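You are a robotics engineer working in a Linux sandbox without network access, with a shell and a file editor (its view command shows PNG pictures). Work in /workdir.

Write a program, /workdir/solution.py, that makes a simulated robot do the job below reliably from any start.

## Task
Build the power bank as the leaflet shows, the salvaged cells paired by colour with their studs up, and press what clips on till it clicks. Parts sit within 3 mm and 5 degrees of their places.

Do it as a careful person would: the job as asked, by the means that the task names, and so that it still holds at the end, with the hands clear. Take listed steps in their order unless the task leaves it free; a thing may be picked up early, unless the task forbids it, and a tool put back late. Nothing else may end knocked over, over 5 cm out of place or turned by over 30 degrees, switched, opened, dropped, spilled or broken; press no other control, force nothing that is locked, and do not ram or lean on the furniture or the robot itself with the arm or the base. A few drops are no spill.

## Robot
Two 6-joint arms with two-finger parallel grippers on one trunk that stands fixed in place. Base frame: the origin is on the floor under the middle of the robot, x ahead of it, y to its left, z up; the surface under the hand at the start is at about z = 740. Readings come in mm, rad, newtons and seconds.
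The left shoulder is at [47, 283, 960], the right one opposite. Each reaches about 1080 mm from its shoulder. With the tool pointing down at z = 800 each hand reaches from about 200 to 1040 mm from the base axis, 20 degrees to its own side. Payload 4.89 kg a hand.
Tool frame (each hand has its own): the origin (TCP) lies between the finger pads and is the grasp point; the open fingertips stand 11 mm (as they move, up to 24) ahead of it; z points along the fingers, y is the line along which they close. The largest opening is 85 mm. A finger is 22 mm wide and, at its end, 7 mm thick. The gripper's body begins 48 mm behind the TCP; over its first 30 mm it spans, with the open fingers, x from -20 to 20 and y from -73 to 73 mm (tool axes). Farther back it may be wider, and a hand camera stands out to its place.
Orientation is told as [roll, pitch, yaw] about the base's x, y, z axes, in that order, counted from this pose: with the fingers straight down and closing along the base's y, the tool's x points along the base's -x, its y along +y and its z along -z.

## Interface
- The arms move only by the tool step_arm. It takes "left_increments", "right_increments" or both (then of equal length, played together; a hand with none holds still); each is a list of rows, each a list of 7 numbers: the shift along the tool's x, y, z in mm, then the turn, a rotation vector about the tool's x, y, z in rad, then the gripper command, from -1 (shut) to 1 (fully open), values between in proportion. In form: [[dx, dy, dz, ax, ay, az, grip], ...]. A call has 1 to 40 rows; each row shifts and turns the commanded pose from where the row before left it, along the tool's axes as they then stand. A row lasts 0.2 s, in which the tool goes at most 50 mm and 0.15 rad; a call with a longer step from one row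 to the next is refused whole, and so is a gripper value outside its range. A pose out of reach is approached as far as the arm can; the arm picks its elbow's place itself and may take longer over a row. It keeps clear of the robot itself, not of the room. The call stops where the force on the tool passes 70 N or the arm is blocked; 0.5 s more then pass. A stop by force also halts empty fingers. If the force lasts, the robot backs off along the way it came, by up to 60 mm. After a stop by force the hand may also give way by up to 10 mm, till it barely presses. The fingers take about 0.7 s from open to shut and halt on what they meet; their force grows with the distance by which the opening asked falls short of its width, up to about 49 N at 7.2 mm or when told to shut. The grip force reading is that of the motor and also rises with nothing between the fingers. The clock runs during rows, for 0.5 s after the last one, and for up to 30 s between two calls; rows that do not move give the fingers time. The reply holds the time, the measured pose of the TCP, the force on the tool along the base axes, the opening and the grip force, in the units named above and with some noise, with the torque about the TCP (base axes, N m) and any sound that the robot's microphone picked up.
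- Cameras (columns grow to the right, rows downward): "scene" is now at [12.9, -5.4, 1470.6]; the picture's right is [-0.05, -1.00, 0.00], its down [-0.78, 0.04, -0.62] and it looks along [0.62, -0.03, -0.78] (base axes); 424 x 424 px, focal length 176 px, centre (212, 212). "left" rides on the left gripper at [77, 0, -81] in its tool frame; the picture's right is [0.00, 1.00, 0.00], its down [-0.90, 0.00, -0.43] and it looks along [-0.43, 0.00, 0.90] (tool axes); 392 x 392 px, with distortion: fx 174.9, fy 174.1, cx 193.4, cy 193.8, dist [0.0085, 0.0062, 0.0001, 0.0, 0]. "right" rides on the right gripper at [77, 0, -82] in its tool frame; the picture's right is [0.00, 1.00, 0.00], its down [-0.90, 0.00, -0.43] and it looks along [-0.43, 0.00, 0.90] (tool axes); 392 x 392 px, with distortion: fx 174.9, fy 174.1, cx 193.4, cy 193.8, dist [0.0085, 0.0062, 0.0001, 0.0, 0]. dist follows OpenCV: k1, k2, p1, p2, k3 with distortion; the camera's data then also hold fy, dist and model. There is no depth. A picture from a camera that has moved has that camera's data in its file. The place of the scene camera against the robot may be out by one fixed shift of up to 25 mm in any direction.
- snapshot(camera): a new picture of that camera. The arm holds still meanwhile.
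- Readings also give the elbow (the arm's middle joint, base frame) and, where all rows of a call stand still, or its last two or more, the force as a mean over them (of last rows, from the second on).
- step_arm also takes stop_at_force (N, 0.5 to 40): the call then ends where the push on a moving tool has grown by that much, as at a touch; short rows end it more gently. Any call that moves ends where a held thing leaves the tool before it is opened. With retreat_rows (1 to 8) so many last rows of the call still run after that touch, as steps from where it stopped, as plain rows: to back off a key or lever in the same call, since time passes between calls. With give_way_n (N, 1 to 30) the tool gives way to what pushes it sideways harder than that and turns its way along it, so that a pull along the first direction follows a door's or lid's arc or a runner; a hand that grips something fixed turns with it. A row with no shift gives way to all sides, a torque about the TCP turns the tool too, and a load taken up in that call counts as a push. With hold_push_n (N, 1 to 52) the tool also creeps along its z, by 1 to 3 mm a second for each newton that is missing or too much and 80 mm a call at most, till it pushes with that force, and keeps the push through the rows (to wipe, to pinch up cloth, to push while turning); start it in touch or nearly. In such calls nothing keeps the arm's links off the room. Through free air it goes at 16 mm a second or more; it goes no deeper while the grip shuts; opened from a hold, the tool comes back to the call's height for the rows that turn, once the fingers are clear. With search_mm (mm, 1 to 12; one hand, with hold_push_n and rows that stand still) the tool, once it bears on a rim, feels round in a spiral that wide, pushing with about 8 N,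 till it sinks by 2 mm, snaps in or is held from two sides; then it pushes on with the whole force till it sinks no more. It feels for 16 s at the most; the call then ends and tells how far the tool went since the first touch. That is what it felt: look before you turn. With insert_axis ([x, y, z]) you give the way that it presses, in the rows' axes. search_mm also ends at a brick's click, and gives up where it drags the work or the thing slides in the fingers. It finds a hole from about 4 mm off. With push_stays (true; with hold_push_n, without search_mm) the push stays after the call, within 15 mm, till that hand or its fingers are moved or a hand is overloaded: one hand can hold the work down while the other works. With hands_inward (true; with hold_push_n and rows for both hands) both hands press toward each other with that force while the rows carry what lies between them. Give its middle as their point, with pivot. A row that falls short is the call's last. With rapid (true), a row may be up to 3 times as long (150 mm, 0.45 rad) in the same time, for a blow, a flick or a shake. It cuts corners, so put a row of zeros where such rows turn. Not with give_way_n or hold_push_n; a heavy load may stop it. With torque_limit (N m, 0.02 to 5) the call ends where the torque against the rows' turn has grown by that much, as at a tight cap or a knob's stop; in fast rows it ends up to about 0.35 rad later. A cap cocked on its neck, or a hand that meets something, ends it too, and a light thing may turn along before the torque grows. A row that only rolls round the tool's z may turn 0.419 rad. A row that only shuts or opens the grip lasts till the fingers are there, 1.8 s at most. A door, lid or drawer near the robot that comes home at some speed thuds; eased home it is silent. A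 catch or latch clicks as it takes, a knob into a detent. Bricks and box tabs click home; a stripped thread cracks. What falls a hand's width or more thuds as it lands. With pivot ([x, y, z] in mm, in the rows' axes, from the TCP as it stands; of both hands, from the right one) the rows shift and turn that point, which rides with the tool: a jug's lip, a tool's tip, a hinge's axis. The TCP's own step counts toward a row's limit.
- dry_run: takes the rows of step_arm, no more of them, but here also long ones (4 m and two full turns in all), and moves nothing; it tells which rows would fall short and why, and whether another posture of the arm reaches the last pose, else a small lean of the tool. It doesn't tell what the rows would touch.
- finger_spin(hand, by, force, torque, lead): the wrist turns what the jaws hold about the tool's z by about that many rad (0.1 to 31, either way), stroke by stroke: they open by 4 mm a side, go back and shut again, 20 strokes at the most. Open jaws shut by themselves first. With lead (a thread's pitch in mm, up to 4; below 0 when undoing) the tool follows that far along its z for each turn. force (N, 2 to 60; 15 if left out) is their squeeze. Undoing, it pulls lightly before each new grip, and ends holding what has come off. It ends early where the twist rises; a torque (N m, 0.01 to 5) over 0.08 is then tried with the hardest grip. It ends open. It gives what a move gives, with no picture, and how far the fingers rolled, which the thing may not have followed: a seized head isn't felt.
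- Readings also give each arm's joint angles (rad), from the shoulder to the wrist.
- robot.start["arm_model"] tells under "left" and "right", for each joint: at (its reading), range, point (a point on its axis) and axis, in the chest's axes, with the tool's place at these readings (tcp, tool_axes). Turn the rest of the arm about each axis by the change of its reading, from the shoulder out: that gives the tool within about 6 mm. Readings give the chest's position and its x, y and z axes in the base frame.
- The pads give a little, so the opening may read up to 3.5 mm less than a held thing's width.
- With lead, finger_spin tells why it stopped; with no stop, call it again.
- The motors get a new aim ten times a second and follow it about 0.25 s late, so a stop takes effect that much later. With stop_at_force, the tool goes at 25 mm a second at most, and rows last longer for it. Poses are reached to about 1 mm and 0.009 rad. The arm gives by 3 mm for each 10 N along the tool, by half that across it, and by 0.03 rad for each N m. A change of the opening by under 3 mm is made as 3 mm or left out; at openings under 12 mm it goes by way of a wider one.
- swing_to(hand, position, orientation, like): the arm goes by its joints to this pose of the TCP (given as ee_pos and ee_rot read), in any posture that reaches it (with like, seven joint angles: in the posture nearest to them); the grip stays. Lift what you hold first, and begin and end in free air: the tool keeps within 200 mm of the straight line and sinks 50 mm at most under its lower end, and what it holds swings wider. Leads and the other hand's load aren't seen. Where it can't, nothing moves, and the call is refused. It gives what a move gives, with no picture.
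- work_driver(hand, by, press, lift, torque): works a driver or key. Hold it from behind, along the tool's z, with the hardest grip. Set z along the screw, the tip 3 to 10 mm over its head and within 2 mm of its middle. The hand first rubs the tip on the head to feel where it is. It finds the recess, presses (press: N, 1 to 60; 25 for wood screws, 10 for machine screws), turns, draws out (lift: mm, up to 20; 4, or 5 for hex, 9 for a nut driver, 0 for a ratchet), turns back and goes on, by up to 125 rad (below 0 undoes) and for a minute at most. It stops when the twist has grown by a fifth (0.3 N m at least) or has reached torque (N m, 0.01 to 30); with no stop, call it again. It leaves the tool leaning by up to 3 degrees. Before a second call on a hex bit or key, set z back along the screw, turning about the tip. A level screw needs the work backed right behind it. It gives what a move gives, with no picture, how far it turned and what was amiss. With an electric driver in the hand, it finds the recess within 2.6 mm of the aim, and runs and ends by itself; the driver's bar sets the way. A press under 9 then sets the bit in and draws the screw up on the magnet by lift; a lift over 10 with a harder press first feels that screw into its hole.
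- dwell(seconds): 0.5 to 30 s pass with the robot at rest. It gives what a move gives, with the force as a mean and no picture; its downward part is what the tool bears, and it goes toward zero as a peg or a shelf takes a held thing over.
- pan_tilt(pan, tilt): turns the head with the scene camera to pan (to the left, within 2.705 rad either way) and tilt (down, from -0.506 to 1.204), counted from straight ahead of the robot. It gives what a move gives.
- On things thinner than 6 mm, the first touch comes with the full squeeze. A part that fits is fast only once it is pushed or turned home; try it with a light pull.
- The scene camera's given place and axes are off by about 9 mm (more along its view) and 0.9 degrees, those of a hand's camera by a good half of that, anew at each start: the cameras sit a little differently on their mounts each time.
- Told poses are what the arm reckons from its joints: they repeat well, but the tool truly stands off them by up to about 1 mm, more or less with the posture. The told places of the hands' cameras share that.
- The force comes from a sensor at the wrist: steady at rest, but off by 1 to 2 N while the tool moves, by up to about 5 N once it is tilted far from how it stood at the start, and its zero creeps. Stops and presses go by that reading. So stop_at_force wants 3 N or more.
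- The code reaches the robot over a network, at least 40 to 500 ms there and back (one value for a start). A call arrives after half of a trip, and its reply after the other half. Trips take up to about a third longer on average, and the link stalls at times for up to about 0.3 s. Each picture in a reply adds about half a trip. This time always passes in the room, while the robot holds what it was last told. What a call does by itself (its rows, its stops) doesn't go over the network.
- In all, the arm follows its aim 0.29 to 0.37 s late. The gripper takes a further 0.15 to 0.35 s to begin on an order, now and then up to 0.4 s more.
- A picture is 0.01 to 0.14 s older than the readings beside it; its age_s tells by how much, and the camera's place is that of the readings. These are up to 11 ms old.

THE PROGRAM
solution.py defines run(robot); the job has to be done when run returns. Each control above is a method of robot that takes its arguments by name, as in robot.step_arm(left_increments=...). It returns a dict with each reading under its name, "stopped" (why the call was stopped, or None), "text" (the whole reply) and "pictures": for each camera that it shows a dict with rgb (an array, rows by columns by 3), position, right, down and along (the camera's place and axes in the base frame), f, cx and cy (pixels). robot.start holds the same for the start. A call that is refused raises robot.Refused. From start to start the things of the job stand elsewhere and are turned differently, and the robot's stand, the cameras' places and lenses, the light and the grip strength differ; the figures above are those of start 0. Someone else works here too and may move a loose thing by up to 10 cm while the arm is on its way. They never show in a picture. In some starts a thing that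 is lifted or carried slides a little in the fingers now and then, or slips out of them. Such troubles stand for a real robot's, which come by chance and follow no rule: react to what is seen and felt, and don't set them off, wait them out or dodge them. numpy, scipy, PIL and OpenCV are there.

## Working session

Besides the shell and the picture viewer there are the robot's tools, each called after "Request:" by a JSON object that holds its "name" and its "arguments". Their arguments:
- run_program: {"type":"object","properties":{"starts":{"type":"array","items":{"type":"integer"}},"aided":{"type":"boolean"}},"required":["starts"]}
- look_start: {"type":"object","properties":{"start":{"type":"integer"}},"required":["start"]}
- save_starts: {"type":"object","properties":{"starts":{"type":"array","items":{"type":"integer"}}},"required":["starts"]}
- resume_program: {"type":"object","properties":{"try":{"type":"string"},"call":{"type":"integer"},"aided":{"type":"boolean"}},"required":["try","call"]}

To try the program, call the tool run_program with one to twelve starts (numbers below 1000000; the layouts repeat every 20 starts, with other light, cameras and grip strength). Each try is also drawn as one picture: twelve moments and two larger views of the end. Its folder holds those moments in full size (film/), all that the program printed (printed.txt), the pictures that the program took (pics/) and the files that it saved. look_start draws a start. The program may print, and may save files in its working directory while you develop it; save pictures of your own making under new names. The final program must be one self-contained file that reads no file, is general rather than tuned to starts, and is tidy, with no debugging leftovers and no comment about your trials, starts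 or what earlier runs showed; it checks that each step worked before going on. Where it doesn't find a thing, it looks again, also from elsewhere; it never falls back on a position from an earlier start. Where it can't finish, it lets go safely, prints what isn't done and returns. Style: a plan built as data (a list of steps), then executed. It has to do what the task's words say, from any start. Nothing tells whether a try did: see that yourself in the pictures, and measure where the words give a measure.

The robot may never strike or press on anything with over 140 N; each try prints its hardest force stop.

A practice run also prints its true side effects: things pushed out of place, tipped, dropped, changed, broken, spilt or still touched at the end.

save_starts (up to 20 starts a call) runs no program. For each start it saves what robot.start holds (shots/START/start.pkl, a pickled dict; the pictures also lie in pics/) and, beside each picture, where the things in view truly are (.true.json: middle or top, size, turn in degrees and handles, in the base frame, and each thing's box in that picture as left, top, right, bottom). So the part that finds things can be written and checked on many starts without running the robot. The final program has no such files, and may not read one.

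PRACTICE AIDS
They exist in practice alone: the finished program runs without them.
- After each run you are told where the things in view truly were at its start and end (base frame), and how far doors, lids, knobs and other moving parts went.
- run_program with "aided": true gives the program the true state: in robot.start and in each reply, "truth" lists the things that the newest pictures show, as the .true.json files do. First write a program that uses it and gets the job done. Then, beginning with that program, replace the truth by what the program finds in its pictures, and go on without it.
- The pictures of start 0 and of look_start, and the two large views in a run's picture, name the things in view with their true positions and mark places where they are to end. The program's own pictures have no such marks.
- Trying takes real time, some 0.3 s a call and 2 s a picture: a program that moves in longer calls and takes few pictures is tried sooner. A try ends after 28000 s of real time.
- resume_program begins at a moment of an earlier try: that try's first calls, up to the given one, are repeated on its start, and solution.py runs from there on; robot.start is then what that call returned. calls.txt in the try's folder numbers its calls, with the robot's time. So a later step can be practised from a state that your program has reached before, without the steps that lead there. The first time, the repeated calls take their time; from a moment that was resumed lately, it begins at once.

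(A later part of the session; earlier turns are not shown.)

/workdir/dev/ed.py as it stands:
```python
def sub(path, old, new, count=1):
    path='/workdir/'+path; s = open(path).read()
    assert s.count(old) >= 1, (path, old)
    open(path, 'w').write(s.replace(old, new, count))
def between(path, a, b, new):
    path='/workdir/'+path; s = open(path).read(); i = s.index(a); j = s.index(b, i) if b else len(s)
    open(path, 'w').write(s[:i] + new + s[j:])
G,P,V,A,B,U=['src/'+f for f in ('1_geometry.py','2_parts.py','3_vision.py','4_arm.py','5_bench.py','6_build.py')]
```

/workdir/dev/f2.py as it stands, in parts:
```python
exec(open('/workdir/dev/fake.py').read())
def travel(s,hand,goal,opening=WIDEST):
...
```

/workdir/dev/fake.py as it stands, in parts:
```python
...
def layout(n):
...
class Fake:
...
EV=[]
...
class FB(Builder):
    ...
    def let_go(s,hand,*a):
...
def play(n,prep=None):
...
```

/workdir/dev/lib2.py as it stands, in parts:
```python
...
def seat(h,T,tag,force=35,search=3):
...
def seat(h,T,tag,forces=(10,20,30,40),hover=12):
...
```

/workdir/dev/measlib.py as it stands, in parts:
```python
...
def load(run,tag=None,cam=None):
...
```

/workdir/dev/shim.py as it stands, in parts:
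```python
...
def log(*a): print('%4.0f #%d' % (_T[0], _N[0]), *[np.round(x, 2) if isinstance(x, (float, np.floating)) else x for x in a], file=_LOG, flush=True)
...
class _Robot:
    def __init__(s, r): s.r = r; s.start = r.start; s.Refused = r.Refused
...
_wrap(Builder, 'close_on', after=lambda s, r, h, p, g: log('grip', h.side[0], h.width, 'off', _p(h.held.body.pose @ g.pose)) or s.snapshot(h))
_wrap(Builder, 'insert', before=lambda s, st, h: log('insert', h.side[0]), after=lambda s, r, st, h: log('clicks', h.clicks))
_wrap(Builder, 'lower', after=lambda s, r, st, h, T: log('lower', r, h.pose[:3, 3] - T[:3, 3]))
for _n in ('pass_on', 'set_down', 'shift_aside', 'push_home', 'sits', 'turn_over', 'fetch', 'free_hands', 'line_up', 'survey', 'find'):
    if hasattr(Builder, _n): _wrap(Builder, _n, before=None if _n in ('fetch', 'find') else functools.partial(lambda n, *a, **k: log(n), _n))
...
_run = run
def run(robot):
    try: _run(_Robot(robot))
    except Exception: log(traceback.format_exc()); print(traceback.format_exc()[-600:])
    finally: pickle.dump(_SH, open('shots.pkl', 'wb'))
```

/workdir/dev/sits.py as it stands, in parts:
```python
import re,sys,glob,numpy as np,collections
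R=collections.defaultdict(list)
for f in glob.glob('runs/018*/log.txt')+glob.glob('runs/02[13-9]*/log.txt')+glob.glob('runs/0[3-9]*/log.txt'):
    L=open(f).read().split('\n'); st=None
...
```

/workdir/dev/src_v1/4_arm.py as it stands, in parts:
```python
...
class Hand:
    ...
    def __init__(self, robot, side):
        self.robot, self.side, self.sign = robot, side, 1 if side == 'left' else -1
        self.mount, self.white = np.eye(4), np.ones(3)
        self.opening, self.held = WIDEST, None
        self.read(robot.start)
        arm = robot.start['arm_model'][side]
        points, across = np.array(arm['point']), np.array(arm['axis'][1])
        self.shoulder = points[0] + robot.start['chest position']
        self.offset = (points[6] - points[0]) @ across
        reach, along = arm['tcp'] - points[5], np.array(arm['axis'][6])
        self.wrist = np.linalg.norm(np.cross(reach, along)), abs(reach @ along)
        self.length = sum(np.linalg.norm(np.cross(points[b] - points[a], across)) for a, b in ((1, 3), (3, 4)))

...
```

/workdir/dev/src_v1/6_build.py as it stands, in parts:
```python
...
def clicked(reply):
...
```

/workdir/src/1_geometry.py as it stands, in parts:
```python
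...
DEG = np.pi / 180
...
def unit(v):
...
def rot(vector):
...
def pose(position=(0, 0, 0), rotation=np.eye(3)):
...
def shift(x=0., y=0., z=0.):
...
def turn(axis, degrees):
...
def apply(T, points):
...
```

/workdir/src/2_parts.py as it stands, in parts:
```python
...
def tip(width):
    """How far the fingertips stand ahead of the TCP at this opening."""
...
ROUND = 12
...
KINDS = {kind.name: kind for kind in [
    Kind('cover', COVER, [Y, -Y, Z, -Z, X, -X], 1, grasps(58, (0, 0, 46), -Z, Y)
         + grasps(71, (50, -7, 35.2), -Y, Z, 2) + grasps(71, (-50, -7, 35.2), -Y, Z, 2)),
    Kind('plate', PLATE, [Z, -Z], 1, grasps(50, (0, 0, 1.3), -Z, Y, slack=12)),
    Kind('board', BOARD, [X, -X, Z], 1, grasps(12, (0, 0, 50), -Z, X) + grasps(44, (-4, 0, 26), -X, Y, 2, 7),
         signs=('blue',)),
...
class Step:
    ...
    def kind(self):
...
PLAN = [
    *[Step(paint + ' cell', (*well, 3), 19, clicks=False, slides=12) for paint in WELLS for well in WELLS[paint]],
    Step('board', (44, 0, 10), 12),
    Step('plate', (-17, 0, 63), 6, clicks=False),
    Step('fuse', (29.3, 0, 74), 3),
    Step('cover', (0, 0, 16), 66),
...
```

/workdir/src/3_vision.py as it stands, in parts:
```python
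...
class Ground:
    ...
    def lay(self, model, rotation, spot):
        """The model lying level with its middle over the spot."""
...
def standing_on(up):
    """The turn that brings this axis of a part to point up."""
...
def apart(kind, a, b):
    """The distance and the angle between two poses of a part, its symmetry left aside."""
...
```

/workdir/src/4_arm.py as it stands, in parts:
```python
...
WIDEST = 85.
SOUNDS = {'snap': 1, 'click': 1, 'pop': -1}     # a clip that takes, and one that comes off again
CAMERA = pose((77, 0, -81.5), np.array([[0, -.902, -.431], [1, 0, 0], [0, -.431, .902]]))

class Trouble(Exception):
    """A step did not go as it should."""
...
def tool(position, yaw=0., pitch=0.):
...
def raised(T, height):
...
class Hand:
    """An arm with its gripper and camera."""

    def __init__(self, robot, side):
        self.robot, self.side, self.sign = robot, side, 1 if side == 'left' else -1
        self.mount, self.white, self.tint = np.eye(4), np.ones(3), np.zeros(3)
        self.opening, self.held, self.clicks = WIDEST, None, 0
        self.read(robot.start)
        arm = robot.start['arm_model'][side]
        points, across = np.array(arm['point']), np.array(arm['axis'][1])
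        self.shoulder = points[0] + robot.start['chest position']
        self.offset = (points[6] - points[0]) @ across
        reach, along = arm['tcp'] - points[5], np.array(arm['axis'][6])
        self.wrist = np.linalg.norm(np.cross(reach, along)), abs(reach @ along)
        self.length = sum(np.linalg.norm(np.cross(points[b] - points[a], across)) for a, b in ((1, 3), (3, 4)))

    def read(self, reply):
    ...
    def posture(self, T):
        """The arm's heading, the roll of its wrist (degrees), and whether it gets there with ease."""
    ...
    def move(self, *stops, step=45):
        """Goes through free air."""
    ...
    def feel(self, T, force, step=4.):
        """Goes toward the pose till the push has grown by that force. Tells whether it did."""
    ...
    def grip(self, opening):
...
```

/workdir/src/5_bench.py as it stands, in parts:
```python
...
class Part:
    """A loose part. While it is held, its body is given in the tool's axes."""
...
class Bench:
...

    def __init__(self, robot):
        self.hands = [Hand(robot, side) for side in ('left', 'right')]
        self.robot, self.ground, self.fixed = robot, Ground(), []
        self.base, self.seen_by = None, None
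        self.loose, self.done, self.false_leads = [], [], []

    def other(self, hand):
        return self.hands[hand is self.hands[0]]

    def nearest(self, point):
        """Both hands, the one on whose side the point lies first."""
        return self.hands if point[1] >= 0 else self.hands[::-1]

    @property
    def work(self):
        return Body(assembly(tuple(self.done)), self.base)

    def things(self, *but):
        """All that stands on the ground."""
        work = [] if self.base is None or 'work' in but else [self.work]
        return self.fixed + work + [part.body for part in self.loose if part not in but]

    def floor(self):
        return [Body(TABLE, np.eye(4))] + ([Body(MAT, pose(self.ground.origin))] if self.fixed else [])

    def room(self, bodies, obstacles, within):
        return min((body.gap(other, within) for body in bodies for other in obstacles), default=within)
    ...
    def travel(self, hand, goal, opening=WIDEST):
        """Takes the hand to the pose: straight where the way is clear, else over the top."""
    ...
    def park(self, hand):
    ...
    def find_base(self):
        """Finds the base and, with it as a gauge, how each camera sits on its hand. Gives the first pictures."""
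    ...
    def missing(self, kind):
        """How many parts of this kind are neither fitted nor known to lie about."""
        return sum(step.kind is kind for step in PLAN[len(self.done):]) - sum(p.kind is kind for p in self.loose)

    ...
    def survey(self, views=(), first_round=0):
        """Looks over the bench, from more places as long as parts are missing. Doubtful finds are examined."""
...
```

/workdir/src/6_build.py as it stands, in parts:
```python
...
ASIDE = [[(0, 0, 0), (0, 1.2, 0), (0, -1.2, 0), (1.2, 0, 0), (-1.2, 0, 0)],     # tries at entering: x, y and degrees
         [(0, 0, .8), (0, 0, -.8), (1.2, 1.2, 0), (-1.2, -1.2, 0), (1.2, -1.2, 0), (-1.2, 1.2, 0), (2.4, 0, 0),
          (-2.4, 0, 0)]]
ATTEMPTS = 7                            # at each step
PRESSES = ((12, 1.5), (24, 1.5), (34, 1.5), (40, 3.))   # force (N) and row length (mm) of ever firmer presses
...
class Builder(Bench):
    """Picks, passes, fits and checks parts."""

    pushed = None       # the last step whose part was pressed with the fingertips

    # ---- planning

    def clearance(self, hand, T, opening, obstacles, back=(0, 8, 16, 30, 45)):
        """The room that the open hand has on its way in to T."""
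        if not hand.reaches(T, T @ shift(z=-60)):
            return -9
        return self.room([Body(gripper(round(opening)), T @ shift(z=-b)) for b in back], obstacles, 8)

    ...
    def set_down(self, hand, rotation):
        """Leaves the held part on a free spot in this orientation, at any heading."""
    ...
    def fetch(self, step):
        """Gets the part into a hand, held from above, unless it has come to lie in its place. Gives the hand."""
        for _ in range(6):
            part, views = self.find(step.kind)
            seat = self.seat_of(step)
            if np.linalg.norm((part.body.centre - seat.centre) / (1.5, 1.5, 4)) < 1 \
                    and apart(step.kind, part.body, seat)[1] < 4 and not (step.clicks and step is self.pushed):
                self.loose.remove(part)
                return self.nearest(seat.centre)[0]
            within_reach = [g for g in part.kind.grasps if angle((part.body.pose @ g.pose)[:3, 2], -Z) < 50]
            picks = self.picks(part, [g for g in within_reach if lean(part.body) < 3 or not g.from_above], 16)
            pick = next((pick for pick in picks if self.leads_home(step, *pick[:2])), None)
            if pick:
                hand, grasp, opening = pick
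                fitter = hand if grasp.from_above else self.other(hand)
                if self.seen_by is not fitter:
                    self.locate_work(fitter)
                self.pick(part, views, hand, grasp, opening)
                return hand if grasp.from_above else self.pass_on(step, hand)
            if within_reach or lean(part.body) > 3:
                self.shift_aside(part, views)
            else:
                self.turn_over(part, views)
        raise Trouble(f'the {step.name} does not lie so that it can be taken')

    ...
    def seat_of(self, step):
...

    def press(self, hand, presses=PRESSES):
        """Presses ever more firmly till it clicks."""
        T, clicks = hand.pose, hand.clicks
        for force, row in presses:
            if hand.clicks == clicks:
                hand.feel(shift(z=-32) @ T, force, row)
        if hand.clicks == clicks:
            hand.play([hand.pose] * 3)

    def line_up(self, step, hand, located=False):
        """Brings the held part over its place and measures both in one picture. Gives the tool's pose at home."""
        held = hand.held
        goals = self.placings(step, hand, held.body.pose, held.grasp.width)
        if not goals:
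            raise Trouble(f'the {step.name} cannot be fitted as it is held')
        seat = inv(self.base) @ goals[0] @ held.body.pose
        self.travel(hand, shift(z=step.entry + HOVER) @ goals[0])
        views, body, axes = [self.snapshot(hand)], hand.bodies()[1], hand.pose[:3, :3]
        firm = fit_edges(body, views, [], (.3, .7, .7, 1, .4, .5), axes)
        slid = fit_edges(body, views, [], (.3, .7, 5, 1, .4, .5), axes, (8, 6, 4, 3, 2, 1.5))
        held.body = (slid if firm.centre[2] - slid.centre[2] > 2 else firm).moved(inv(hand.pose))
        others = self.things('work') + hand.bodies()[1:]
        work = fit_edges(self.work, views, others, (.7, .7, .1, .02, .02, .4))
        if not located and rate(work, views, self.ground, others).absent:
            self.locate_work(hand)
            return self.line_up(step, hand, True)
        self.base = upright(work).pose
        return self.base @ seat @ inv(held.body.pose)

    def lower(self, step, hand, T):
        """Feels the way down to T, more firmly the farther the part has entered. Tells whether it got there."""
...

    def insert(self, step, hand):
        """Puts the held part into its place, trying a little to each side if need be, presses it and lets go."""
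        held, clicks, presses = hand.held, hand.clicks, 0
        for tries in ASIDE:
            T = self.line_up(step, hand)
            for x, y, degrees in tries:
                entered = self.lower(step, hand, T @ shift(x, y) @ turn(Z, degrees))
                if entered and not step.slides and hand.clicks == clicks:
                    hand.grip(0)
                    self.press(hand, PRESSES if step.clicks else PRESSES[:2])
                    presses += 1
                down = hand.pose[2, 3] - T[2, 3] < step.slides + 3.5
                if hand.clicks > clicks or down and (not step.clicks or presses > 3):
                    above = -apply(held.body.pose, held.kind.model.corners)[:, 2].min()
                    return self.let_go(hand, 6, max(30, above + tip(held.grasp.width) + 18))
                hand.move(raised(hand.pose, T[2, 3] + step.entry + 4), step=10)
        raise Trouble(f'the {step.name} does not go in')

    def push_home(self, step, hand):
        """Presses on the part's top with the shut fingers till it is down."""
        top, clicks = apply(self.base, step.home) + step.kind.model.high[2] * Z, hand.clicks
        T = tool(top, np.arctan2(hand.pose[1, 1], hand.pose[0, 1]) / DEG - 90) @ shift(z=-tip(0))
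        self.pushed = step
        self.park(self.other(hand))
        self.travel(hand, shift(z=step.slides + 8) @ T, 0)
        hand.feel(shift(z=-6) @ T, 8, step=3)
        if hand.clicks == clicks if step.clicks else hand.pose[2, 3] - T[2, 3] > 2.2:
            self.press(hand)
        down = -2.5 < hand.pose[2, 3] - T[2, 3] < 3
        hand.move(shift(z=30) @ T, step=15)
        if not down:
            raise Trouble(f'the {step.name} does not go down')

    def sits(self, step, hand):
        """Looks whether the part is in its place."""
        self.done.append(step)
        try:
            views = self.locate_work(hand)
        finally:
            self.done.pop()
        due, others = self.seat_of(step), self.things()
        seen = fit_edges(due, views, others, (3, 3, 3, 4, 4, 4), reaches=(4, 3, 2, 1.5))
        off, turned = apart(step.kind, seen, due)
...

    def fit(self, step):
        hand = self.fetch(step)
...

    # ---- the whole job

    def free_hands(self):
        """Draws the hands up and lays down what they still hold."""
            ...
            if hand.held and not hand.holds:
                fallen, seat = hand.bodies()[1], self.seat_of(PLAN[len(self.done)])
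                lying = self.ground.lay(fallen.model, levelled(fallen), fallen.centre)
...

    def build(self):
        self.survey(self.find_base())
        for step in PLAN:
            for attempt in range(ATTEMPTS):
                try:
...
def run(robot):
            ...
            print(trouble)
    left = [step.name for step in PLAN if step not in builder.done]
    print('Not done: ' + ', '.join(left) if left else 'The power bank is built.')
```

```bash
cd /workdir
cat > /tmp/e.py <<'E'
exec(open('/workdir/dev/ed.py').read())
sub(G,"import re\nfrom dataclasses","import re\nfrom collections import Counter\nfrom dataclasses")
sub(A,"SOUNDS = {'snap': 1, 'click': 1, 'pop': -1}     # a clip that takes, and one that comes off again\n","SOUNDS = {'snap': 'click', 'click': 'click', 'pop': 'pop'}      # of a clip that takes, and of one that comes off\n")
sub(A,"    def __init__(self, robot, side):\n        self.robot, self.side, self.sign = robot, side, 1 if side == 'left' else -1\n",
"    def __init__(self, robot, side, heard):\n        self.robot, self.side, self.sign, self.heard = robot, side, 1 if side == 'left' else -1, heard\n")
sub(A,"self.opening, self.held, self.clicks = WIDEST, None, 0","self.opening, self.held = WIDEST, None")
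sub(A,"self.clicks += sum(SOUNDS.get(word, 0) for word in re.findall(r'\\w+', reply['text']))","self.heard.update(SOUNDS[word] for word in re.findall(r'\\w+', reply['text']) if word in SOUNDS)")
sub(B,"        self.hands = [Hand(robot, side) for side in ('left', 'right')]\n","        self.heard = Counter()\n        self.hands = [Hand(robot, side, self.heard) for side in ('left', 'right')]\n")
sub(B,"    @property\n    def work(self):","    @property\n    def to_do(self):\n        return [step for step in PLAN if step not in self.done]\n\n    @property\n    def work(self):")
sub(B,"for step in PLAN[len(self.done):])","for step in self.to_do)")
sub(U,"    pushed = None       # the last step whose part was pressed with the fingertips\n",
"""    def __init__(self, robot):
        super().__init__(robot)
        self.clicked = set()    # the steps whose parts were heard to click
        self.stuck = set()      # those whose parts do not go home from where they stand
        self.unsure = []        # those whose parts may have come off again
""")
sub(U,"""                    and apart(step.kind, part.body, seat)[1] < 4 and not (step.clicks and step is self.pushed):""",
"""                    and apart(step.kind, part.body, seat)[1] < 4 and step not in self.stuck:""")
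sub(U,"""                return self.nearest(seat.centre)[0]
""","""                return self.nearest(seat.centre)[0]
            self.clicked.discard(step)
""")
between(U,"    def press(self","    def line_up(",'''    def press(self, hand, presses=PRESSES):
        """Presses ever more firmly till it clicks."""
        T, clicks = hand.pose, self.heard['click']
        for force, row in presses:
            if self.heard['click'] == clicks:
                hand.feel(shift(z=-32) @ T, force, row)
        if self.heard['click'] == clicks:
            hand.play([hand.pose] * 3)

''')
between(U,"    def insert(self","    def sits(",'''    def insert(self, step, hand):
        """Puts the held part into its place, trying a little to each side if need be, presses it and lets go."""
        held, presses = hand.held, 0
        self.stuck.discard(step)
        for tries in ASIDE:
            T = self.line_up(step, hand)
            for x, y, degrees in tries:
                clicks = self.heard['click']
                entered = self.lower(step, hand, T @ shift(x, y) @ turn(Z, degrees))
                if entered and not step.slides and self.heard['click'] == clicks:
                    hand.grip(0)
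                    self.press(hand, PRESSES if step.clicks else PRESSES[:2])
                    presses += 1
                down = hand.pose[2, 3] - T[2, 3] < step.slides + 3.5
                if self.heard['click'] > clicks or down and (not step.clicks or presses > 3):
                    above = -apply(held.body.pose, held.kind.model.corners)[:, 2].min()
                    self.let_go(hand, 6, max(30, above + tip(held.grasp.width) + 18))
                    return self.note_click(step, clicks)
                hand.move(raised(hand.pose, T[2, 3] + step.entry + 4), step=10)
        raise Trouble(f'the {step.name} does not go in')

    def note_click(self, step, clicks_before):
        if self.heard['click'] > clicks_before:
            self.clicked.add(step)

    def push_home(self, step, hand):
        """Presses on the part's top with the shut fingers till it is down."""
        top, clicks = apply(self.base, step.home) + step.kind.model.high[2] * Z, self.heard['click']
        T = tool(top, np.arctan2(hand.pose[1, 1], hand.pose[0, 1]) / DEG - 90) @ shift(z=-tip(0))
        self.park(self.other(hand))
        self.travel(hand, shift(z=step.slides + 8) @ T, 0)
        hand.feel(shift(z=-6) @ T, 8, step=3)
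        if self.heard['click'] == clicks if step.clicks else hand.pose[2, 3] - T[2, 3] > 2.2:
            self.press(hand)
        down = -2.5 < hand.pose[2, 3] - T[2, 3] < 3
        hand.move(shift(z=30) @ T, step=15)
        self.note_click(step, clicks)
        if not down:
            self.stuck.add(step)
            raise Trouble(f'the {step.name} does not go down')

''')
between(U,"    def fit(self","    # ---- the whole job",'''    def finish(self, step, hand, push, must_click):
        """Checks a part that has been left in its place, pressing on it if need be, and counts it as done."""
        try:
            if push or not self.sits(step, hand):
                self.push_home(step, hand)
                if not self.sits(step, hand) and step not in self.clicked:
                    raise Trouble(f'the {step.name} does not sit in its place')
            if must_click and step not in self.clicked:
                self.stuck.add(step)
                raise Trouble(f'the {step.name} did not click')
        except Trouble:
            self.loose.append(Part(step.kind, self.seat_of(step), doubt=20))
            raise
        self.done.append(step)

    def secure(self, hand):
        """Presses the uppermost clipped parts again whenever a clip has been heard to come off."""
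        for _ in range(12):
            if self.heard.pop('pop', 0):
                clipped = [step for step in self.done if step.clicks]
                self.unsure = [step for step in clipped if step.home[2] == clipped[-1].home[2]]
            if self.unsure:
                step = self.unsure.pop()
                self.done.remove(step)
                self.clicked.discard(step)
                self.finish(step, hand, push=True, must_click=False)

    def fit(self, step):
        hand = self.fetch(step)
        inserted = bool(hand.held)
        if inserted:
            self.insert(step, hand)
        push = not inserted or step.slides > 0 or step.clicks and step not in self.clicked
        self.finish(step, hand, push, step.clicks)
        self.secure(hand)

''')
sub(U,"self.seat_of(PLAN[len(self.done)])","self.seat_of(self.to_do[0])")
between(U,"        for step in PLAN:\n            for attempt","\n\ndef run(",'''        failures, troubled = Counter(), False
        while self.to_do and failures[self.to_do[0]] < ATTEMPTS:
            step = self.to_do[0]
            try:
                if troubled:
                    self.seen_by = None
                    self.free_hands()
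                self.fit(step)
                troubled = False
            except Trouble as trouble:
                print(f'{step.name}: {trouble}')
                failures[step] += 1
                troubled = True
''')
sub(U,"    left = [step.name for step in PLAN if step not in builder.done]\n","    left = [step.name for step in builder.to_do]\n")
sub('dev/shim.py',"log('clicks', h.clicks)","log('clicks', dict(s.heard))")
sub('dev/shim.py',"'survey', 'find'):","'survey', 'find', 'finish'):")
E
python3 /tmp/e.py && ./mk dev && cat fk dev/fake.py && time ./fk; python3 dev/sum.py runs/021_* runs/018_* | grep -i "slip\|===\|runs/" | cut -c1-200 | head -60
```

```text
1765 solution.py
#!/bin/bash
cd /workdir; (python3 dev/fake.py 0 2 4 6 8 10 12 14 16 18 > v/f0.txt 2>&1 & python3 dev/fake.py 1 3 5 7 9 11 13 15 17 19 > v/f1.txt 2>&1; wait); sort -n v/f0.txt v/f1.txt | cut -c1-260
"""Kinematics-only run of the planner on the saved layouts."""
exec(open('/workdir/dev/tl.py').read())
import json, traceback
def layout(n):
    T={}
    for f in glob.glob('/workdir/shots/%d/pics/*.true.json'%n):
        for t in json.load(open(f))['things']: T[t['name'],tuple(t['centre'])]=t
    for t in EXTRA.get(n,[]): T[t[0],t[1]]=dict(name=t[0],centre=list(t[1]),yaw=t[2],tilt=0,foot_top_z=[746,760])
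    return [b for b in map(true_body,T.values()) if b]
EXTRA={6:[('power bank base',(649,50,757),-90)],12:[('power bank base',(649,100,757),-90)],15:[('red fuse link',(520,30,750),20)]}
class Fake:
    class Refused(Exception): pass
    def __init__(s,n):
        s.start=pickle.load(open('/workdir/shots/%d/start.pkl'%n,'rb')); s.T={h:toolpose(s.start,h) for h in('left','right')}; s.w=dict(left=85.,right=85.); s.calls=s.rows=s.pics=0; s.grip={}
    def step_arm(s,**k):
        side='left' if 'left_increments' in k else 'right'; s.calls+=1
        for r in k[side+'_increments']:
            assert np.linalg.norm(r[:3])<=50 and np.linalg.norm(r[3:6])<=.15, r
            s.T[side]=s.T[side]@pose(r[:3],rot(r[3:6])); s.rows+=1; s.w[side]=max(42.5*(r[6]+1),s.grip.get(side,0))
        return {side+'_ee_pos':s.T[side][:3,3],side+'_ee_rot':Rotation.from_matrix((s.T[side]@DOWN)[:3,:3]).as_euler('xyz'),side+'_gripper_width':s.w[side],'stopped':None,'text':'snap',side+'_force':np.zeros(3)}
def fit_edges(body,*a,**k): return body
def outline_shown(*a): return .9
def rate(body,*a,**k): return Match(body,100,.9,.9,1)
def recognise(kind,views,spot,*a,**k):
    p=min((p for p in B.loose if p.kind is kind),key=lambda p:np.linalg.norm(p.body.centre-spot)); return [Match(p.body,100,.9,.9)]
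EV=[]
class V:
    def colours(s,*a): return np.ones((3,3))
class FB(Builder):
    def snapshot(s,hand,*a,**k): s.robot.pics+=1; return V()
    def balance(s,v): pass
    def measure_tint(s,v): pass
    def candidates(s,kind,views,area):
        if kind is BASE_KIND: return [Match(b,1,.9,.9) for b in s.truth if b.kind is kind]
        return [Match(b,1,.9,.9) for b in s.truth if b.kind is kind]
    def take_stock(s,views,r):
        if not hasattr(s,'stocked'):
            s.stocked=1
            for b in s.truth:
                if b.kind is BASE_KIND: continue
                k=b.kind
                if not b.flat or b.t['tilt'] not in (0,89,90):
                    b=min(s.ground.rests(b),key=lambda w:abs(w.centre[2]-b.centre[2])+abs(lean(w)-min(b.t['tilt'],abs(90-b.t['tilt'])))/3)
                s.loose.append(Part(k,b))
    def close_on(s,hand,part,grasp,*a):
        s.robot.grip[hand.side]=grasp.width; super().close_on(hand,part,grasp,*a)
    def let_go(s,hand,*a):
        s.robot.grip[hand.side]=0; super().let_go(hand,*a)
    def push_home(s,step,hand,*a):
        try: super().push_home(step,hand,*a)
        except Trouble as t:
            if 'go down' not in str(t): raise
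    def views_of(s,*a,**k):
        v=super().views_of(*a,**k)
        if len(v)<2: EV.append('%dview@%d'%(len(v),len(s.done)))
        return v
for _n in('shift_aside','roll','turn_over'):
    if hasattr(Builder,_n):
        def _f(s,part,*a,_n=_n,**k): EV.append(_n+':'+part.kind.name); return getattr(Builder,_n)(s,part,*a,**k)
        setattr(FB,_n,_f)
def play(n,prep=None):
    global B
    B=FB(Fake(n)); B.truth=layout(n); EV.clear(); t0=time.time()
    try:
        B.survey(B.find_base())
        if prep: prep(B)
        for step in PLAN[len(B.done):]:
            try: B.fit(step)
            except Trouble as t:
                EV.append('FAIL %s: %s'%(step.name,t))
                if os.environ.get('TB'): traceback.print_exc()
                for h in B.hands:
                    if h.held: h.held=None; B.robot.grip={}; h.move(shift(z=100)@h.pose)
                B.loose=[p for p in B.loose if p.kind is not step.kind]; B.done.append(step)
        for h in B.hands: B.park(h)
    except Trouble as t:
        EV.append('FATAL %s'%t)
        if os.environ.get('TB'): traceback.print_exc()
    print(n,len(B.truth),'calls',B.robot.calls,'rows',B.robot.rows,'pics',B.robot.pics,'%.0fs'%(time.time()-t0),' | '.join(EV),flush=True)
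if __name__=='__main__' and sys.argv[0].endswith('fake.py'):
    for n in sys.argv[1:]: play(int(n))
0 15 calls 262 rows 2270 pics 114 3s 
1 15 calls 292 rows 2466 pics 123 9s shift_aside:fuse | shift_aside:display | shift_aside:lens
2 15 calls 292 rows 2436 pics 123 7s shift_aside:board | shift_aside:fuse | shift_aside:button
3 15 calls 266 rows 2220 pics 113 4s shift_aside:plate
4 15 calls 272 rows 2348 pics 117 4s shift_aside:fuse
5 15 calls 274 rows 2386 pics 117 4s shift_aside:board
6 15 calls 262 rows 2242 pics 114 3s 
7 15 calls 271 rows 2338 pics 116 4s shift_aside:board
8 15 calls 253 rows 2083 pics 108 3s 
9 15 calls 269 rows 2269 pics 115 3s shift_aside:fuse
10 15 calls 287 rows 2577 pics 122 4s shift_aside:fuse
11 15 calls 278 rows 2372 pics 121 4s shift_aside:board
12 15 calls 261 rows 2294 pics 113 3s 
13 15 calls 268 rows 2302 pics 118 3s 
14 15 calls 262 rows 2255 pics 114 2s 
15 15 calls 262 rows 2214 pics 114 3s 
16 15 calls 266 rows 2227 pics 113 3s shift_aside:lens
17 15 calls 266 rows 2265 pics 113 3s shift_aside:cover
18 15 calls 256 rows 2186 pics 110 3s 
19 15 calls 282 rows 2372 pics 120 8s shift_aside:board | shift_aside:display
real	0m45.489s
user	1m20.545s
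sys	0m0.273s
```

```bash
cd /workdir && cat > dev/odd.py <<'E'
import sys
exec(open('/workdir/dev/fake.py').read().split("if __name__")[0])
def trial(n,name,up,yaw,spot):
    global B
    B=FB(Fake(n)); B.truth=layout(n); EV.clear()
    B.survey(B.find_base())
    k=[s.name for s in PLAN].index(name); B.done=list(PLAN[:k])
    later={s.name for s in PLAN[k+1:]}
    B.loose=[p for p in B.loose if p.kind.name in later and p.kind.name!=name]
    kind=KINDS[name]
    b=B.ground.lay(kind.model,turn(Z,yaw)@standing_on(up),np.r_[B.ground.origin[:2]+spot,0])
    if B.room([b],B.things(),5)<1: return None
    B.loose.append(Part(kind,b))
    try: B.fit(PLAN[k])
    except Trouble as t:
        EV.append('FAIL %s'%t)
        if os.environ.get('TB'): traceback.print_exc()
    return [e.split(':')[0][:5] if 'FAIL' not in e else e for e in EV]
rng=np.random.default_rng(int(sys.argv[1]))
for name in sys.argv[2:]:
    name=name.replace('_',' ')
    for up in [X,-X,Y,-Y,Z,-Z]:
        if KINDS[name].spins==ROUND and (up[1] or up[0]<0) or KINDS[name].spins==2 and up[:2].sum()<0: continue
        out=[]; t0=time.time()
        while len(out)<5:
            n=int(rng.integers(20)); yaw=rng.uniform(-180,180); spot=np.array([rng.uniform(-200,120),rng.uniform(-250,250)])
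            r=trial(n,name,up,yaw,spot)
            if r is not None: out.append(('+'.join(r) or 'ok')+(' @%d,%.0f,%.0f,%.0f'%(n,yaw,*spot) if any('FAIL' in e for e in r) else ''))
        print(name,up.astype(int),'%.0fs'%(time.time()-t0),' | '.join(out).replace('the %s '%name,''),flush=True)
E
(timeout 550 python3 dev/odd.py 1 green_cell board plate fuse > v/o1.txt 2>&1 & timeout 550 python3 dev/odd.py 2 cover display button lens handle > v/o2.txt 2>&1; wait); cat v/o1.txt v/o2.txt | cut -c1-420
```

```text
green cell [1 0 0] 14s ok | shift | ok | ok | ok
green cell [0 0 1] 2s ok | ok | ok | ok | ok
green cell [ 0  0 -1] 72s turn_+shift+turn_+shift+turn_+shift+turn_+shift+turn_+shift+turn_+shift+FAIL does not lie so that it can be taken @17,-6,86,-39 | turn_+shift+turn_+shift+turn_+shift+turn_+shift+turn_+shift+turn_+shift+FAIL does not lie so that it can be taken @3,32,-192,87 | turn_+shift+turn_+shift+turn_+shift+turn_+shift+turn_+shift+turn_+shift+FAIL does not lie so that it can be taken @9,118,83,80 | turn_
board [1 0 0] 3s ok | ok | shift | ok | ok
board [-1  0  0] 6s ok | ok | ok | ok | shift
board [0 1 0] 33s turn_+shift+turn_+shift+turn_+shift+turn_+shift+turn_+shift+turn_+shift+FAIL does not lie so that it can be taken @14,146,-195,-98 | turn_+shift+turn_+shift+turn_+shift+turn_+shift+turn_+shift+turn_+shift+FAIL does not lie so that it can be taken @4,180,-116,175 | turn_+shift+turn_+shift+turn_+shift+turn_+shift+turn_+shift+turn_+shift+FAIL does not lie so that it can be taken @12,94,-192,-27 | turn_
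board [ 0 -1  0] 32s turn_+shift+turn_+shift+turn_+shift+turn_+shift+turn_+shift+turn_+shift+FAIL does not lie so that it can be taken @1,11,-4,-233 | turn_+shift+turn_+shift+turn_+shift+turn_+shift+turn_+shift+turn_+shift+FAIL does not lie so that it can be taken @18,63,-17,-171 | turn_+shift+turn_+shift+turn_+shift+turn_+shift+turn_+shift+turn_+shift+FAIL does not lie so that it can be taken @3,163,-151,5 | turn_+s
board [0 0 1] 1s ok | ok | ok | ok | ok
board [ 0  0 -1] 31s turn_+shift+turn_+shift+turn_+shift+turn_+shift+turn_+shift+turn_+shift+FAIL does not lie so that it can be taken @0,67,-150,-57 | turn_+shift+turn_+shift+turn_+shift+turn_+shift+turn_+shift+turn_+shift+FAIL does not lie so that it can be taken @8,-173,-174,-142 | turn_+shift+turn_+shift+turn_+shift+turn_+shift+turn_+shift+turn_+shift+FAIL does not lie so that it can be taken @8,-172,64,-219 | tu
plate [1 0 0] 23s turn_+shift+turn_+shift+turn_+shift+turn_+shift+turn_+shift+turn_+shift+FAIL does not lie so that it can be taken @9,-29,-174,213 | turn_+shift+turn_+shift+turn_+shift+turn_+shift+turn_+shift+turn_+shift+FAIL does not lie so that it can be taken @17,44,-163,-193 | turn_+shift+turn_+shift+turn_+shift+turn_+shift+turn_+shift+turn_+shift+FAIL does not lie so that it can be taken @9,-168,58,143 | turn_+
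plate [-1  0  0] 30s turn_+shift+turn_+shift+turn_+shift+turn_+shift+turn_+shift+turn_+shift+FAIL does not lie so that it can be taken @11,27,109,-21 | turn_+shift+turn_+shift+turn_+shift+turn_+shift+turn_+shift+turn_+shift+FAIL does not lie so that it can be taken @19,-160,-77,30 | turn_+shift+turn_+shift+turn_+shift+turn_+shift+turn_+shift+turn_+shift+FAIL does not lie so that it can be taken @16,43,-120,-50 | turn
plate [0 1 0] 38s turn_+shift+turn_+shift+turn_+shift+turn_+shift+turn_+shift+turn_+shift+FAIL does not lie so that it can be taken @19,50,-185,-216 | turn_+shift+turn_+shift+turn_+shift+turn_+shift+turn_+shift+turn_+shift+FAIL does not lie so that it can be taken @18,149,-35,-98 | turn_+shift+turn_+shift+turn_+shift+turn_+shift+turn_+shift+turn_+shift+FAIL does not lie so that it can be taken @3,59,-149,-29 | turn_+
plate [ 0 -1  0] 40s turn_+shift+turn_+shift+turn_+shift+turn_+shift+turn_+shift+turn_+shift+FAIL does not lie so that it can be taken @13,112,113,-151 | turn_+shift+turn_+shift+turn_+shift+turn_+shift+turn_+shift+turn_+shift+FAIL does not lie so that it can be taken @12,-41,-4,-125 | turn_+shift+turn_+shift+turn_+shift+turn_+shift+turn_+shift+turn_+shift+FAIL does not lie so that it can be taken @9,-144,-47,70 | tur
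plate [0 0 1] 7s ok | shift | ok | ok | ok
plate [ 0  0 -1] 59s turn_+shift+turn_+shift+turn_+shift+turn_+shift+turn_+shift+turn_+shift+FAIL does not lie so that it can be taken @7,-22,-67,104 | turn_+shift+turn_+shift+turn_+shift+turn_+shift+turn_+shift+turn_+shift+FAIL does not lie so that it can be taken @14,12,-149,-112 | turn_+shift+turn_+shift+turn_+shift+turn_+shift+turn_+shift+turn_+shift+FAIL does not lie so that it can be taken @0,22,78,-151 | turn_
fuse [1 0 0] 67s turn_+shift+turn_+shift+turn_+shift+turn_+shift+turn_+shift+turn_+shift+FAIL does not lie so that it can be taken @17,-123,42,-94 | turn_+shift+turn_+shift+turn_+shift+turn_+shift+turn_+shift+turn_+shift+FAIL does not lie so that it can be taken @18,167,-116,107 | turn_+shift+turn_+shift+turn_+shift+turn_+shift+turn_+shift+turn_+shift+FAIL does not lie so that it can be taken @5,167,44,105 | turn_+sh
cover [1 0 0] 18s turn_+shift+turn_+shift+turn_+shift+turn_+shift+turn_+shift+turn_+shift+FAIL does not lie so that it can be taken @16,-73,61,-204 | turn_+shift+turn_+shift+turn_+shift+turn_+shift+turn_+shift+turn_+shift+FAIL does not lie so that it can be taken @5,36,33,-156 | FAIL the left hand finds no clear way @1,-126,-62,85 | turn_+shift+turn_+shift+turn_+shift+turn_+shift+turn_+shift+turn_+shift+FAIL does not
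cover [-1  0  0] 23s turn_+shift+turn_+shift+turn_+shift+turn_+shift+turn_+shift+turn_+shift+FAIL does not lie so that it can be taken @14,-142,-135,192 | turn_+shift+turn_+shift+turn_+shift+turn_+shift+turn_+shift+turn_+shift+FAIL does not lie so that it can be taken @2,65,72,72 | turn_+shift+turn_+shift+turn_+shift+turn_+shift+turn_+shift+turn_+shift+FAIL does not lie so that it can be taken @8,-22,86,57 | turn_+sh
cover [0 1 0] 2s ok | ok | ok | ok | ok
cover [ 0 -1  0] 3s ok | ok | ok | ok | ok
cover [0 0 1] 2s ok | ok | ok | ok | ok
cover [ 0  0 -1] 18s turn_+shift+turn_+shift+turn_+shift+turn_+shift+turn_+shift+turn_+shift+FAIL does not lie so that it can be taken @4,-119,-151,-34 | turn_+shift+turn_+shift+turn_+shift+turn_+shift+turn_+shift+turn_+shift+FAIL does not lie so that it can be taken @19,35,116,232 | turn_+shift+turn_+shift+turn_+shift+turn_+shift+turn_+shift+turn_+shift+FAIL does not lie so that it can be taken @19,-97,-179,-166 | t
display [1 0 0] 41s turn_+shift+turn_+shift+turn_+shift+turn_+shift+turn_+shift+turn_+shift+FAIL does not lie so that it can be taken @18,-123,-143,-97 | turn_+shift+turn_+shift+turn_+shift+turn_+shift+turn_+shift+turn_+shift+FAIL does not lie so that it can be taken @13,-15,-111,-40 | turn_+shift+turn_+shift+turn_+shift+turn_+shift+turn_+shift+turn_+shift+FAIL does not lie so that it can be taken @16,-84,35,-221 | t
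display [-1  0  0] 42s turn_+shift+turn_+shift+turn_+shift+turn_+shift+turn_+shift+turn_+shift+FAIL does not lie so that it can be taken @19,-49,10,-141 | turn_+shift+turn_+shift+turn_+shift+turn_+shift+turn_+shift+turn_+shift+FAIL does not lie so that it can be taken @5,-54,71,-225 | turn_+shift+turn_+shift+turn_+shift+turn_+shift+turn_+shift+turn_+shift+FAIL does not lie so that it can be taken @16,8,-118,-30 | tur
display [0 1 0] 71s turn_+shift+turn_+shift+turn_+shift+turn_+shift+turn_+shift+turn_+shift+FAIL does not lie so that it can be taken @8,-95,-147,-189 | turn_+shift+turn_+shift+turn_+shift+turn_+shift+turn_+shift+turn_+shift+FAIL does not lie so that it can be taken @7,151,-46,80 | turn_+shift+turn_+shift+turn_+shift+turn_+shift+turn_+shift+turn_+shift+FAIL does not lie so that it can be taken @10,-68,-55,111 | turn_
display [ 0 -1  0] 62s turn_+shift+turn_+shift+turn_+shift+turn_+shift+turn_+shift+turn_+shift+FAIL does not lie so that it can be taken @2,-92,-182,-14 | turn_+shift+turn_+shift+turn_+shift+turn_+shift+turn_+shift+turn_+shift+FAIL does not lie so that it can be taken @7,126,46,81 | turn_+shift+turn_+shift+turn_+shift+turn_+shift+turn_+shift+turn_+shift+FAIL does not lie so that it can be taken @13,57,-129,152 | turn
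display [0 0 1] 10s ok | ok | ok | shift | shift
display [ 0  0 -1] 69s turn_+shift+turn_+shift+turn_+shift+turn_+shift+turn_+shift+turn_+shift+FAIL does not lie so that it can be taken @12,151,-118,-168 | turn_+shift+turn_+shift+turn_+shift+turn_+shift+turn_+shift+turn_+shift+FAIL does not lie so that it can be taken @15,-107,-129,153 | turn_+shift+turn_+shift+turn_+shift+turn_+shift+turn_+shift+turn_+shift+FAIL does not lie so that it can be taken @17,168,70,8 | 
button [1 0 0] 48s turn_+shift+turn_+shift+turn_+shift+turn_+shift+turn_+shift+turn_+shift+FAIL does not lie so that it can be taken @18,-107,-25,225 | turn_+shift+turn_+shift+turn_+shift+turn_+shift+turn_+shift+turn_+shift+FAIL does not lie so that it can be taken @12,-92,93,-50 | turn_+shift+turn_+shift+turn_+shift+turn_+shift+turn_+shift+turn_+shift+FAIL does not lie so that it can be taken @17,8,-96,250 | turn_+s
button [0 0 1] 8s shift | ok | ok | shift | ok
button [ 0  0 -1] 47s turn_+shift+turn_+shift+turn_+shift+turn_+shift+turn_+shift+turn_+shift+FAIL does not lie so that it can be taken @19,-46,-117,-238 | turn_+shift+turn_+shift+turn_+shift+turn_+shift+turn_+shift+turn_+shift+FAIL does not lie so that it can be taken @10,91,65,162 | turn_+shift+turn_+shift+turn_+shift+turn_+shift+turn_+shift+turn_+shift+FAIL does not lie so that it can be taken @3,89,-58,-226 | tur
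lens [1 0 0] 60s turn_+shift+turn_+shift+turn_+shift+turn_+shift+turn_+shift+turn_+shift+FAIL does not lie so that it can be taken @5,107,119,-231 | turn_+shift+turn_+shift+turn_+shift+turn_+shift+turn_+shift+turn_+shift+FAIL does not lie so that it can be taken @3,-28,26,116 | turn_+shift+turn_+shift+turn_+shift+turn_+shift+turn_+shift+turn_+shift+FAIL does not lie so that it can be taken @5,6,-4,169 | turn_+shift+t
lens [0 0 1] 2s ok | ok | ok | ok | ok
```

```bash
cd /workdir && cat > dev/slips.py <<'E'
import re,sys,glob,pickle,numpy as np
key={'board':'power board','cover':'cover','plate':'plate','fuse':'fuse','display':'display','button':'button','lens':'lens','handle':'handle'}
for f in sorted(sum([glob.glob(p+'/log.txt') for p in sys.argv[1:]],[])):
    L=open(f).read().split('\n'); S=None
    for i,l in enumerate(L):
        m=re.search(r'#(\d+) !! TROUBLE in play the (.*) slipped',l)
        if m:
            S=S or pickle.load(open(f.replace('log.txt','shots.pkl'),'rb')); n=int(m[1]); k=key.get(m[2],m[2].replace(' cell',' round cell'))
            ctx=[x.split()[2] for x in L[:i] if len(x.split())>2 and x.split()[2] in('grip','pass_on','line_up','lower','set_down','pick')][-1]
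            after=next(([(t['centre'],t['tilt']) for t in s['truth'] if k in t['name']] for s in S if s['n']>n and any(k in t['name'] for t in s['truth'])),None)
            prev=[s for s in S if s['n']<n][-1]; snd=[x.split('heard:')[1][:8] for x in L[i-1:i+2] if 'heard' in x]
            print(f[5:-8],n,m[2],ctx,snd,after)
E
python3 dev/slips.py 'runs/017*' 'runs/018*' 'runs/021*' | cut -c1-200
```

```text
017_start1 282 plate line_up [] [([724.0, 11.0, 750.0], 178)]
018_start0 72 green cell grip [] [([576.0, 245.0, 778.0], 0), ([662.0, 44.0, 781.0], 0)]
018_start0 352 display line_up [' thud | '] [([726.0, -68.0, 750.0], 0)]
018_start1 386 cover lower [' thud | '] [([684.0, 277.0, 775.0], 90)]
018_start3 388 button grip [] [([549.0, -59.0, 751.0], 0)]
018_start8 71 green cell grip [] [([537.0, 205.0, 778.0], 0), ([612.0, 44.0, 781.0], 0)]
018_start8 144 pink cell grip [] [([582.0, 352.0, 772.0], 0), ([612.0, 17.0, 781.0], 0)]
018_start8 159 pink cell grip [] [([583.0, 354.0, 772.0], 0), ([612.0, 17.0, 781.0], 0)]
021_start17 441 handle pass_on [] [([684.0, -133.0, 752.0], 90)]
021_start18 123 pink cell grip [] [([629.0, 331.0, 778.0], 0), ([662.0, 17.0, 781.0], 0)]
021_start18 139 pink cell line_up [] [([628.0, 107.0, 755.0], 90), ([662.0, 17.0, 781.0], 0)]
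021_start18 523 handle grip [] [([623.0, -256.0, 752.0], 90)]
021_start19 312 cover pass_on [] [([658.0, -219.0, 775.0], 90)]
021_start7 47 green cell grip [] [([593.0, 332.0, 778.0], 0), ([654.0, 211.0, 778.0], 0)]
021_start7 235 board grip [] [([558.0, -119.0, 755.0], 89)]
```

```bash
cd /workdir
cat > dev/opp.py <<'E'
import sys
exec(open('/workdir/dev/fake.py').read().split("if __name__")[0])
B=FB(Fake(0)); L,R=B.hands
print(L.shoulder,L.offset,L.wrist,L.length,R.offset)
A=B.robot.start['arm_model']
for s in A: print(s,np.round(A[s]['range'],2).tolist())
def info(h,T):
    wrist = T[:3, 3] - h.wrist[1] * T[:3, 2] - h.shoulder
    hd,roll,ok=h.posture(T); a=np.array([-np.sin(hd*DEG),np.cos(hd*DEG),0]); f=np.array([np.cos(hd*DEG),np.sin(hd*DEG),0])
    link=unit(np.cross(T[:3,2],a)); span=np.linalg.norm(np.cross(wrist-h.wrist[0]*link,a))/h.length
    return 'hd%4.0f sing%.2f pitch%5.0f span%.2f'%(hd,abs(T[:3,2]@a),np.arctan2(T[:3,2]@f,-T[2,2])/DEG,span)
for M in([550,0,1000],[450,0,1000],[650,0,1000]):
  for psi,th in((0,0),(-35,0),(35,0),(0,30),(25,20),(-25,20)):
    d=rot(Z*psi*DEG)@np.array([0,-np.cos(th*DEG),-np.sin(th*DEG)])
    def T(d): x=unit(np.cross([1,0,0],d)); return pose(np.array(M)-20*d,np.c_[x,np.cross(d,x),d])
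    print(M,psi,th,info(L,T(d)),'|',info(R,T(-d)))
E
python3 dev/opp.py
```

```text
[ 60. 420. 960.] -134.05486 (np.float64(99.94154021747114), np.float64(242.06174)) 817.0093585611819 134.02224
left [[-2.97, 2.97], [-1.66, 1.95], [0.0, 0.0], [0.03, 2.86], [-1.15, 4.76], [-2.97, 2.97], [-3.05, 3.05]]
right [[-2.97, 2.97], [-1.66, 1.95], [0.0, 0.0], [0.03, 2.86], [-1.15, 4.76], [-2.97, 2.97], [-3.05, 3.05]]
[550, 0, 1000] 0 0 hd  -3 sing1.00 pitch   90 span0.61 | hd   3 sing1.00 pitch   90 span0.61
[550, 0, 1000] -35 0 hd  -6 sing0.88 pitch  -90 span0.82 | hd  11 sing0.69 pitch   90 span0.46
[550, 0, 1000] 35 0 hd -11 sing0.69 pitch   90 span0.46 | hd   6 sing0.88 pitch  -90 span0.82
[550, 0, 1000] 0 30 hd  -7 sing0.86 pitch   12 span0.54 | hd   7 sing0.86 pitch  168 span0.76
[550, 0, 1000] 25 20 hd  -9 sing0.78 pitch   57 span0.44 | hd   6 sing0.89 pitch -138 span0.84
[550, 0, 1000] -25 20 hd  -6 sing0.89 pitch  -42 span0.70 | hd   9 sing0.78 pitch  123 span0.59
[450, 0, 1000] 0 0 hd  -3 sing1.00 pitch   90 span0.49 | hd   3 sing1.00 pitch   90 span0.49
[450, 0, 1000] -35 0 hd  -7 sing0.89 pitch  -90 span0.71 | hd  15 sing0.64 pitch   90 span0.36
[450, 0, 1000] 35 0 hd -15 sing0.64 pitch   90 span0.36 | hd   7 sing0.89 pitch  -90 span0.71
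[450, 0, 1000] 0 30 hd  -8 sing0.86 pitch   14 span0.43 | hd   8 sing0.86 pitch  166 span0.64
[450, 0, 1000] 25 20 hd -12 sing0.75 pitch   59 span0.33 | hd   7 sing0.89 pitch -140 span0.72
[450, 0, 1000] -25 20 hd  -7 sing0.89 pitch  -40 span0.59 | hd  12 sing0.75 pitch  121 span0.48
[650, 0, 1000] 0 0 hd  -2 sing1.00 pitch   90 span0.73 | hd   2 sing1.00 pitch   90 span0.73
[650, 0, 1000] -35 0 hd  -5 sing0.87 pitch  -90 span0.94 | hd   9 sing0.72 pitch   90 span0.58
[650, 0, 1000] 35 0 hd  -9 sing0.72 pitch   90 span0.58 | hd   5 sing0.87 pitch  -90 span0.94
[650, 0, 1000] 0 30 hd  -6 sing0.86 pitch   10 span0.65 | hd   6 sing0.86 pitch  170 span0.87
[650, 0, 1000] 25 20 hd  -7 sing0.79 pitch   56 span0.55 | hd   5 sing0.88 pitch -137 span0.96
[650, 0, 1000] -25 20 hd  -5 sing0.88 pitch  -43 span0.82 | hd   7 sing0.79 pitch  124 span0.71
```

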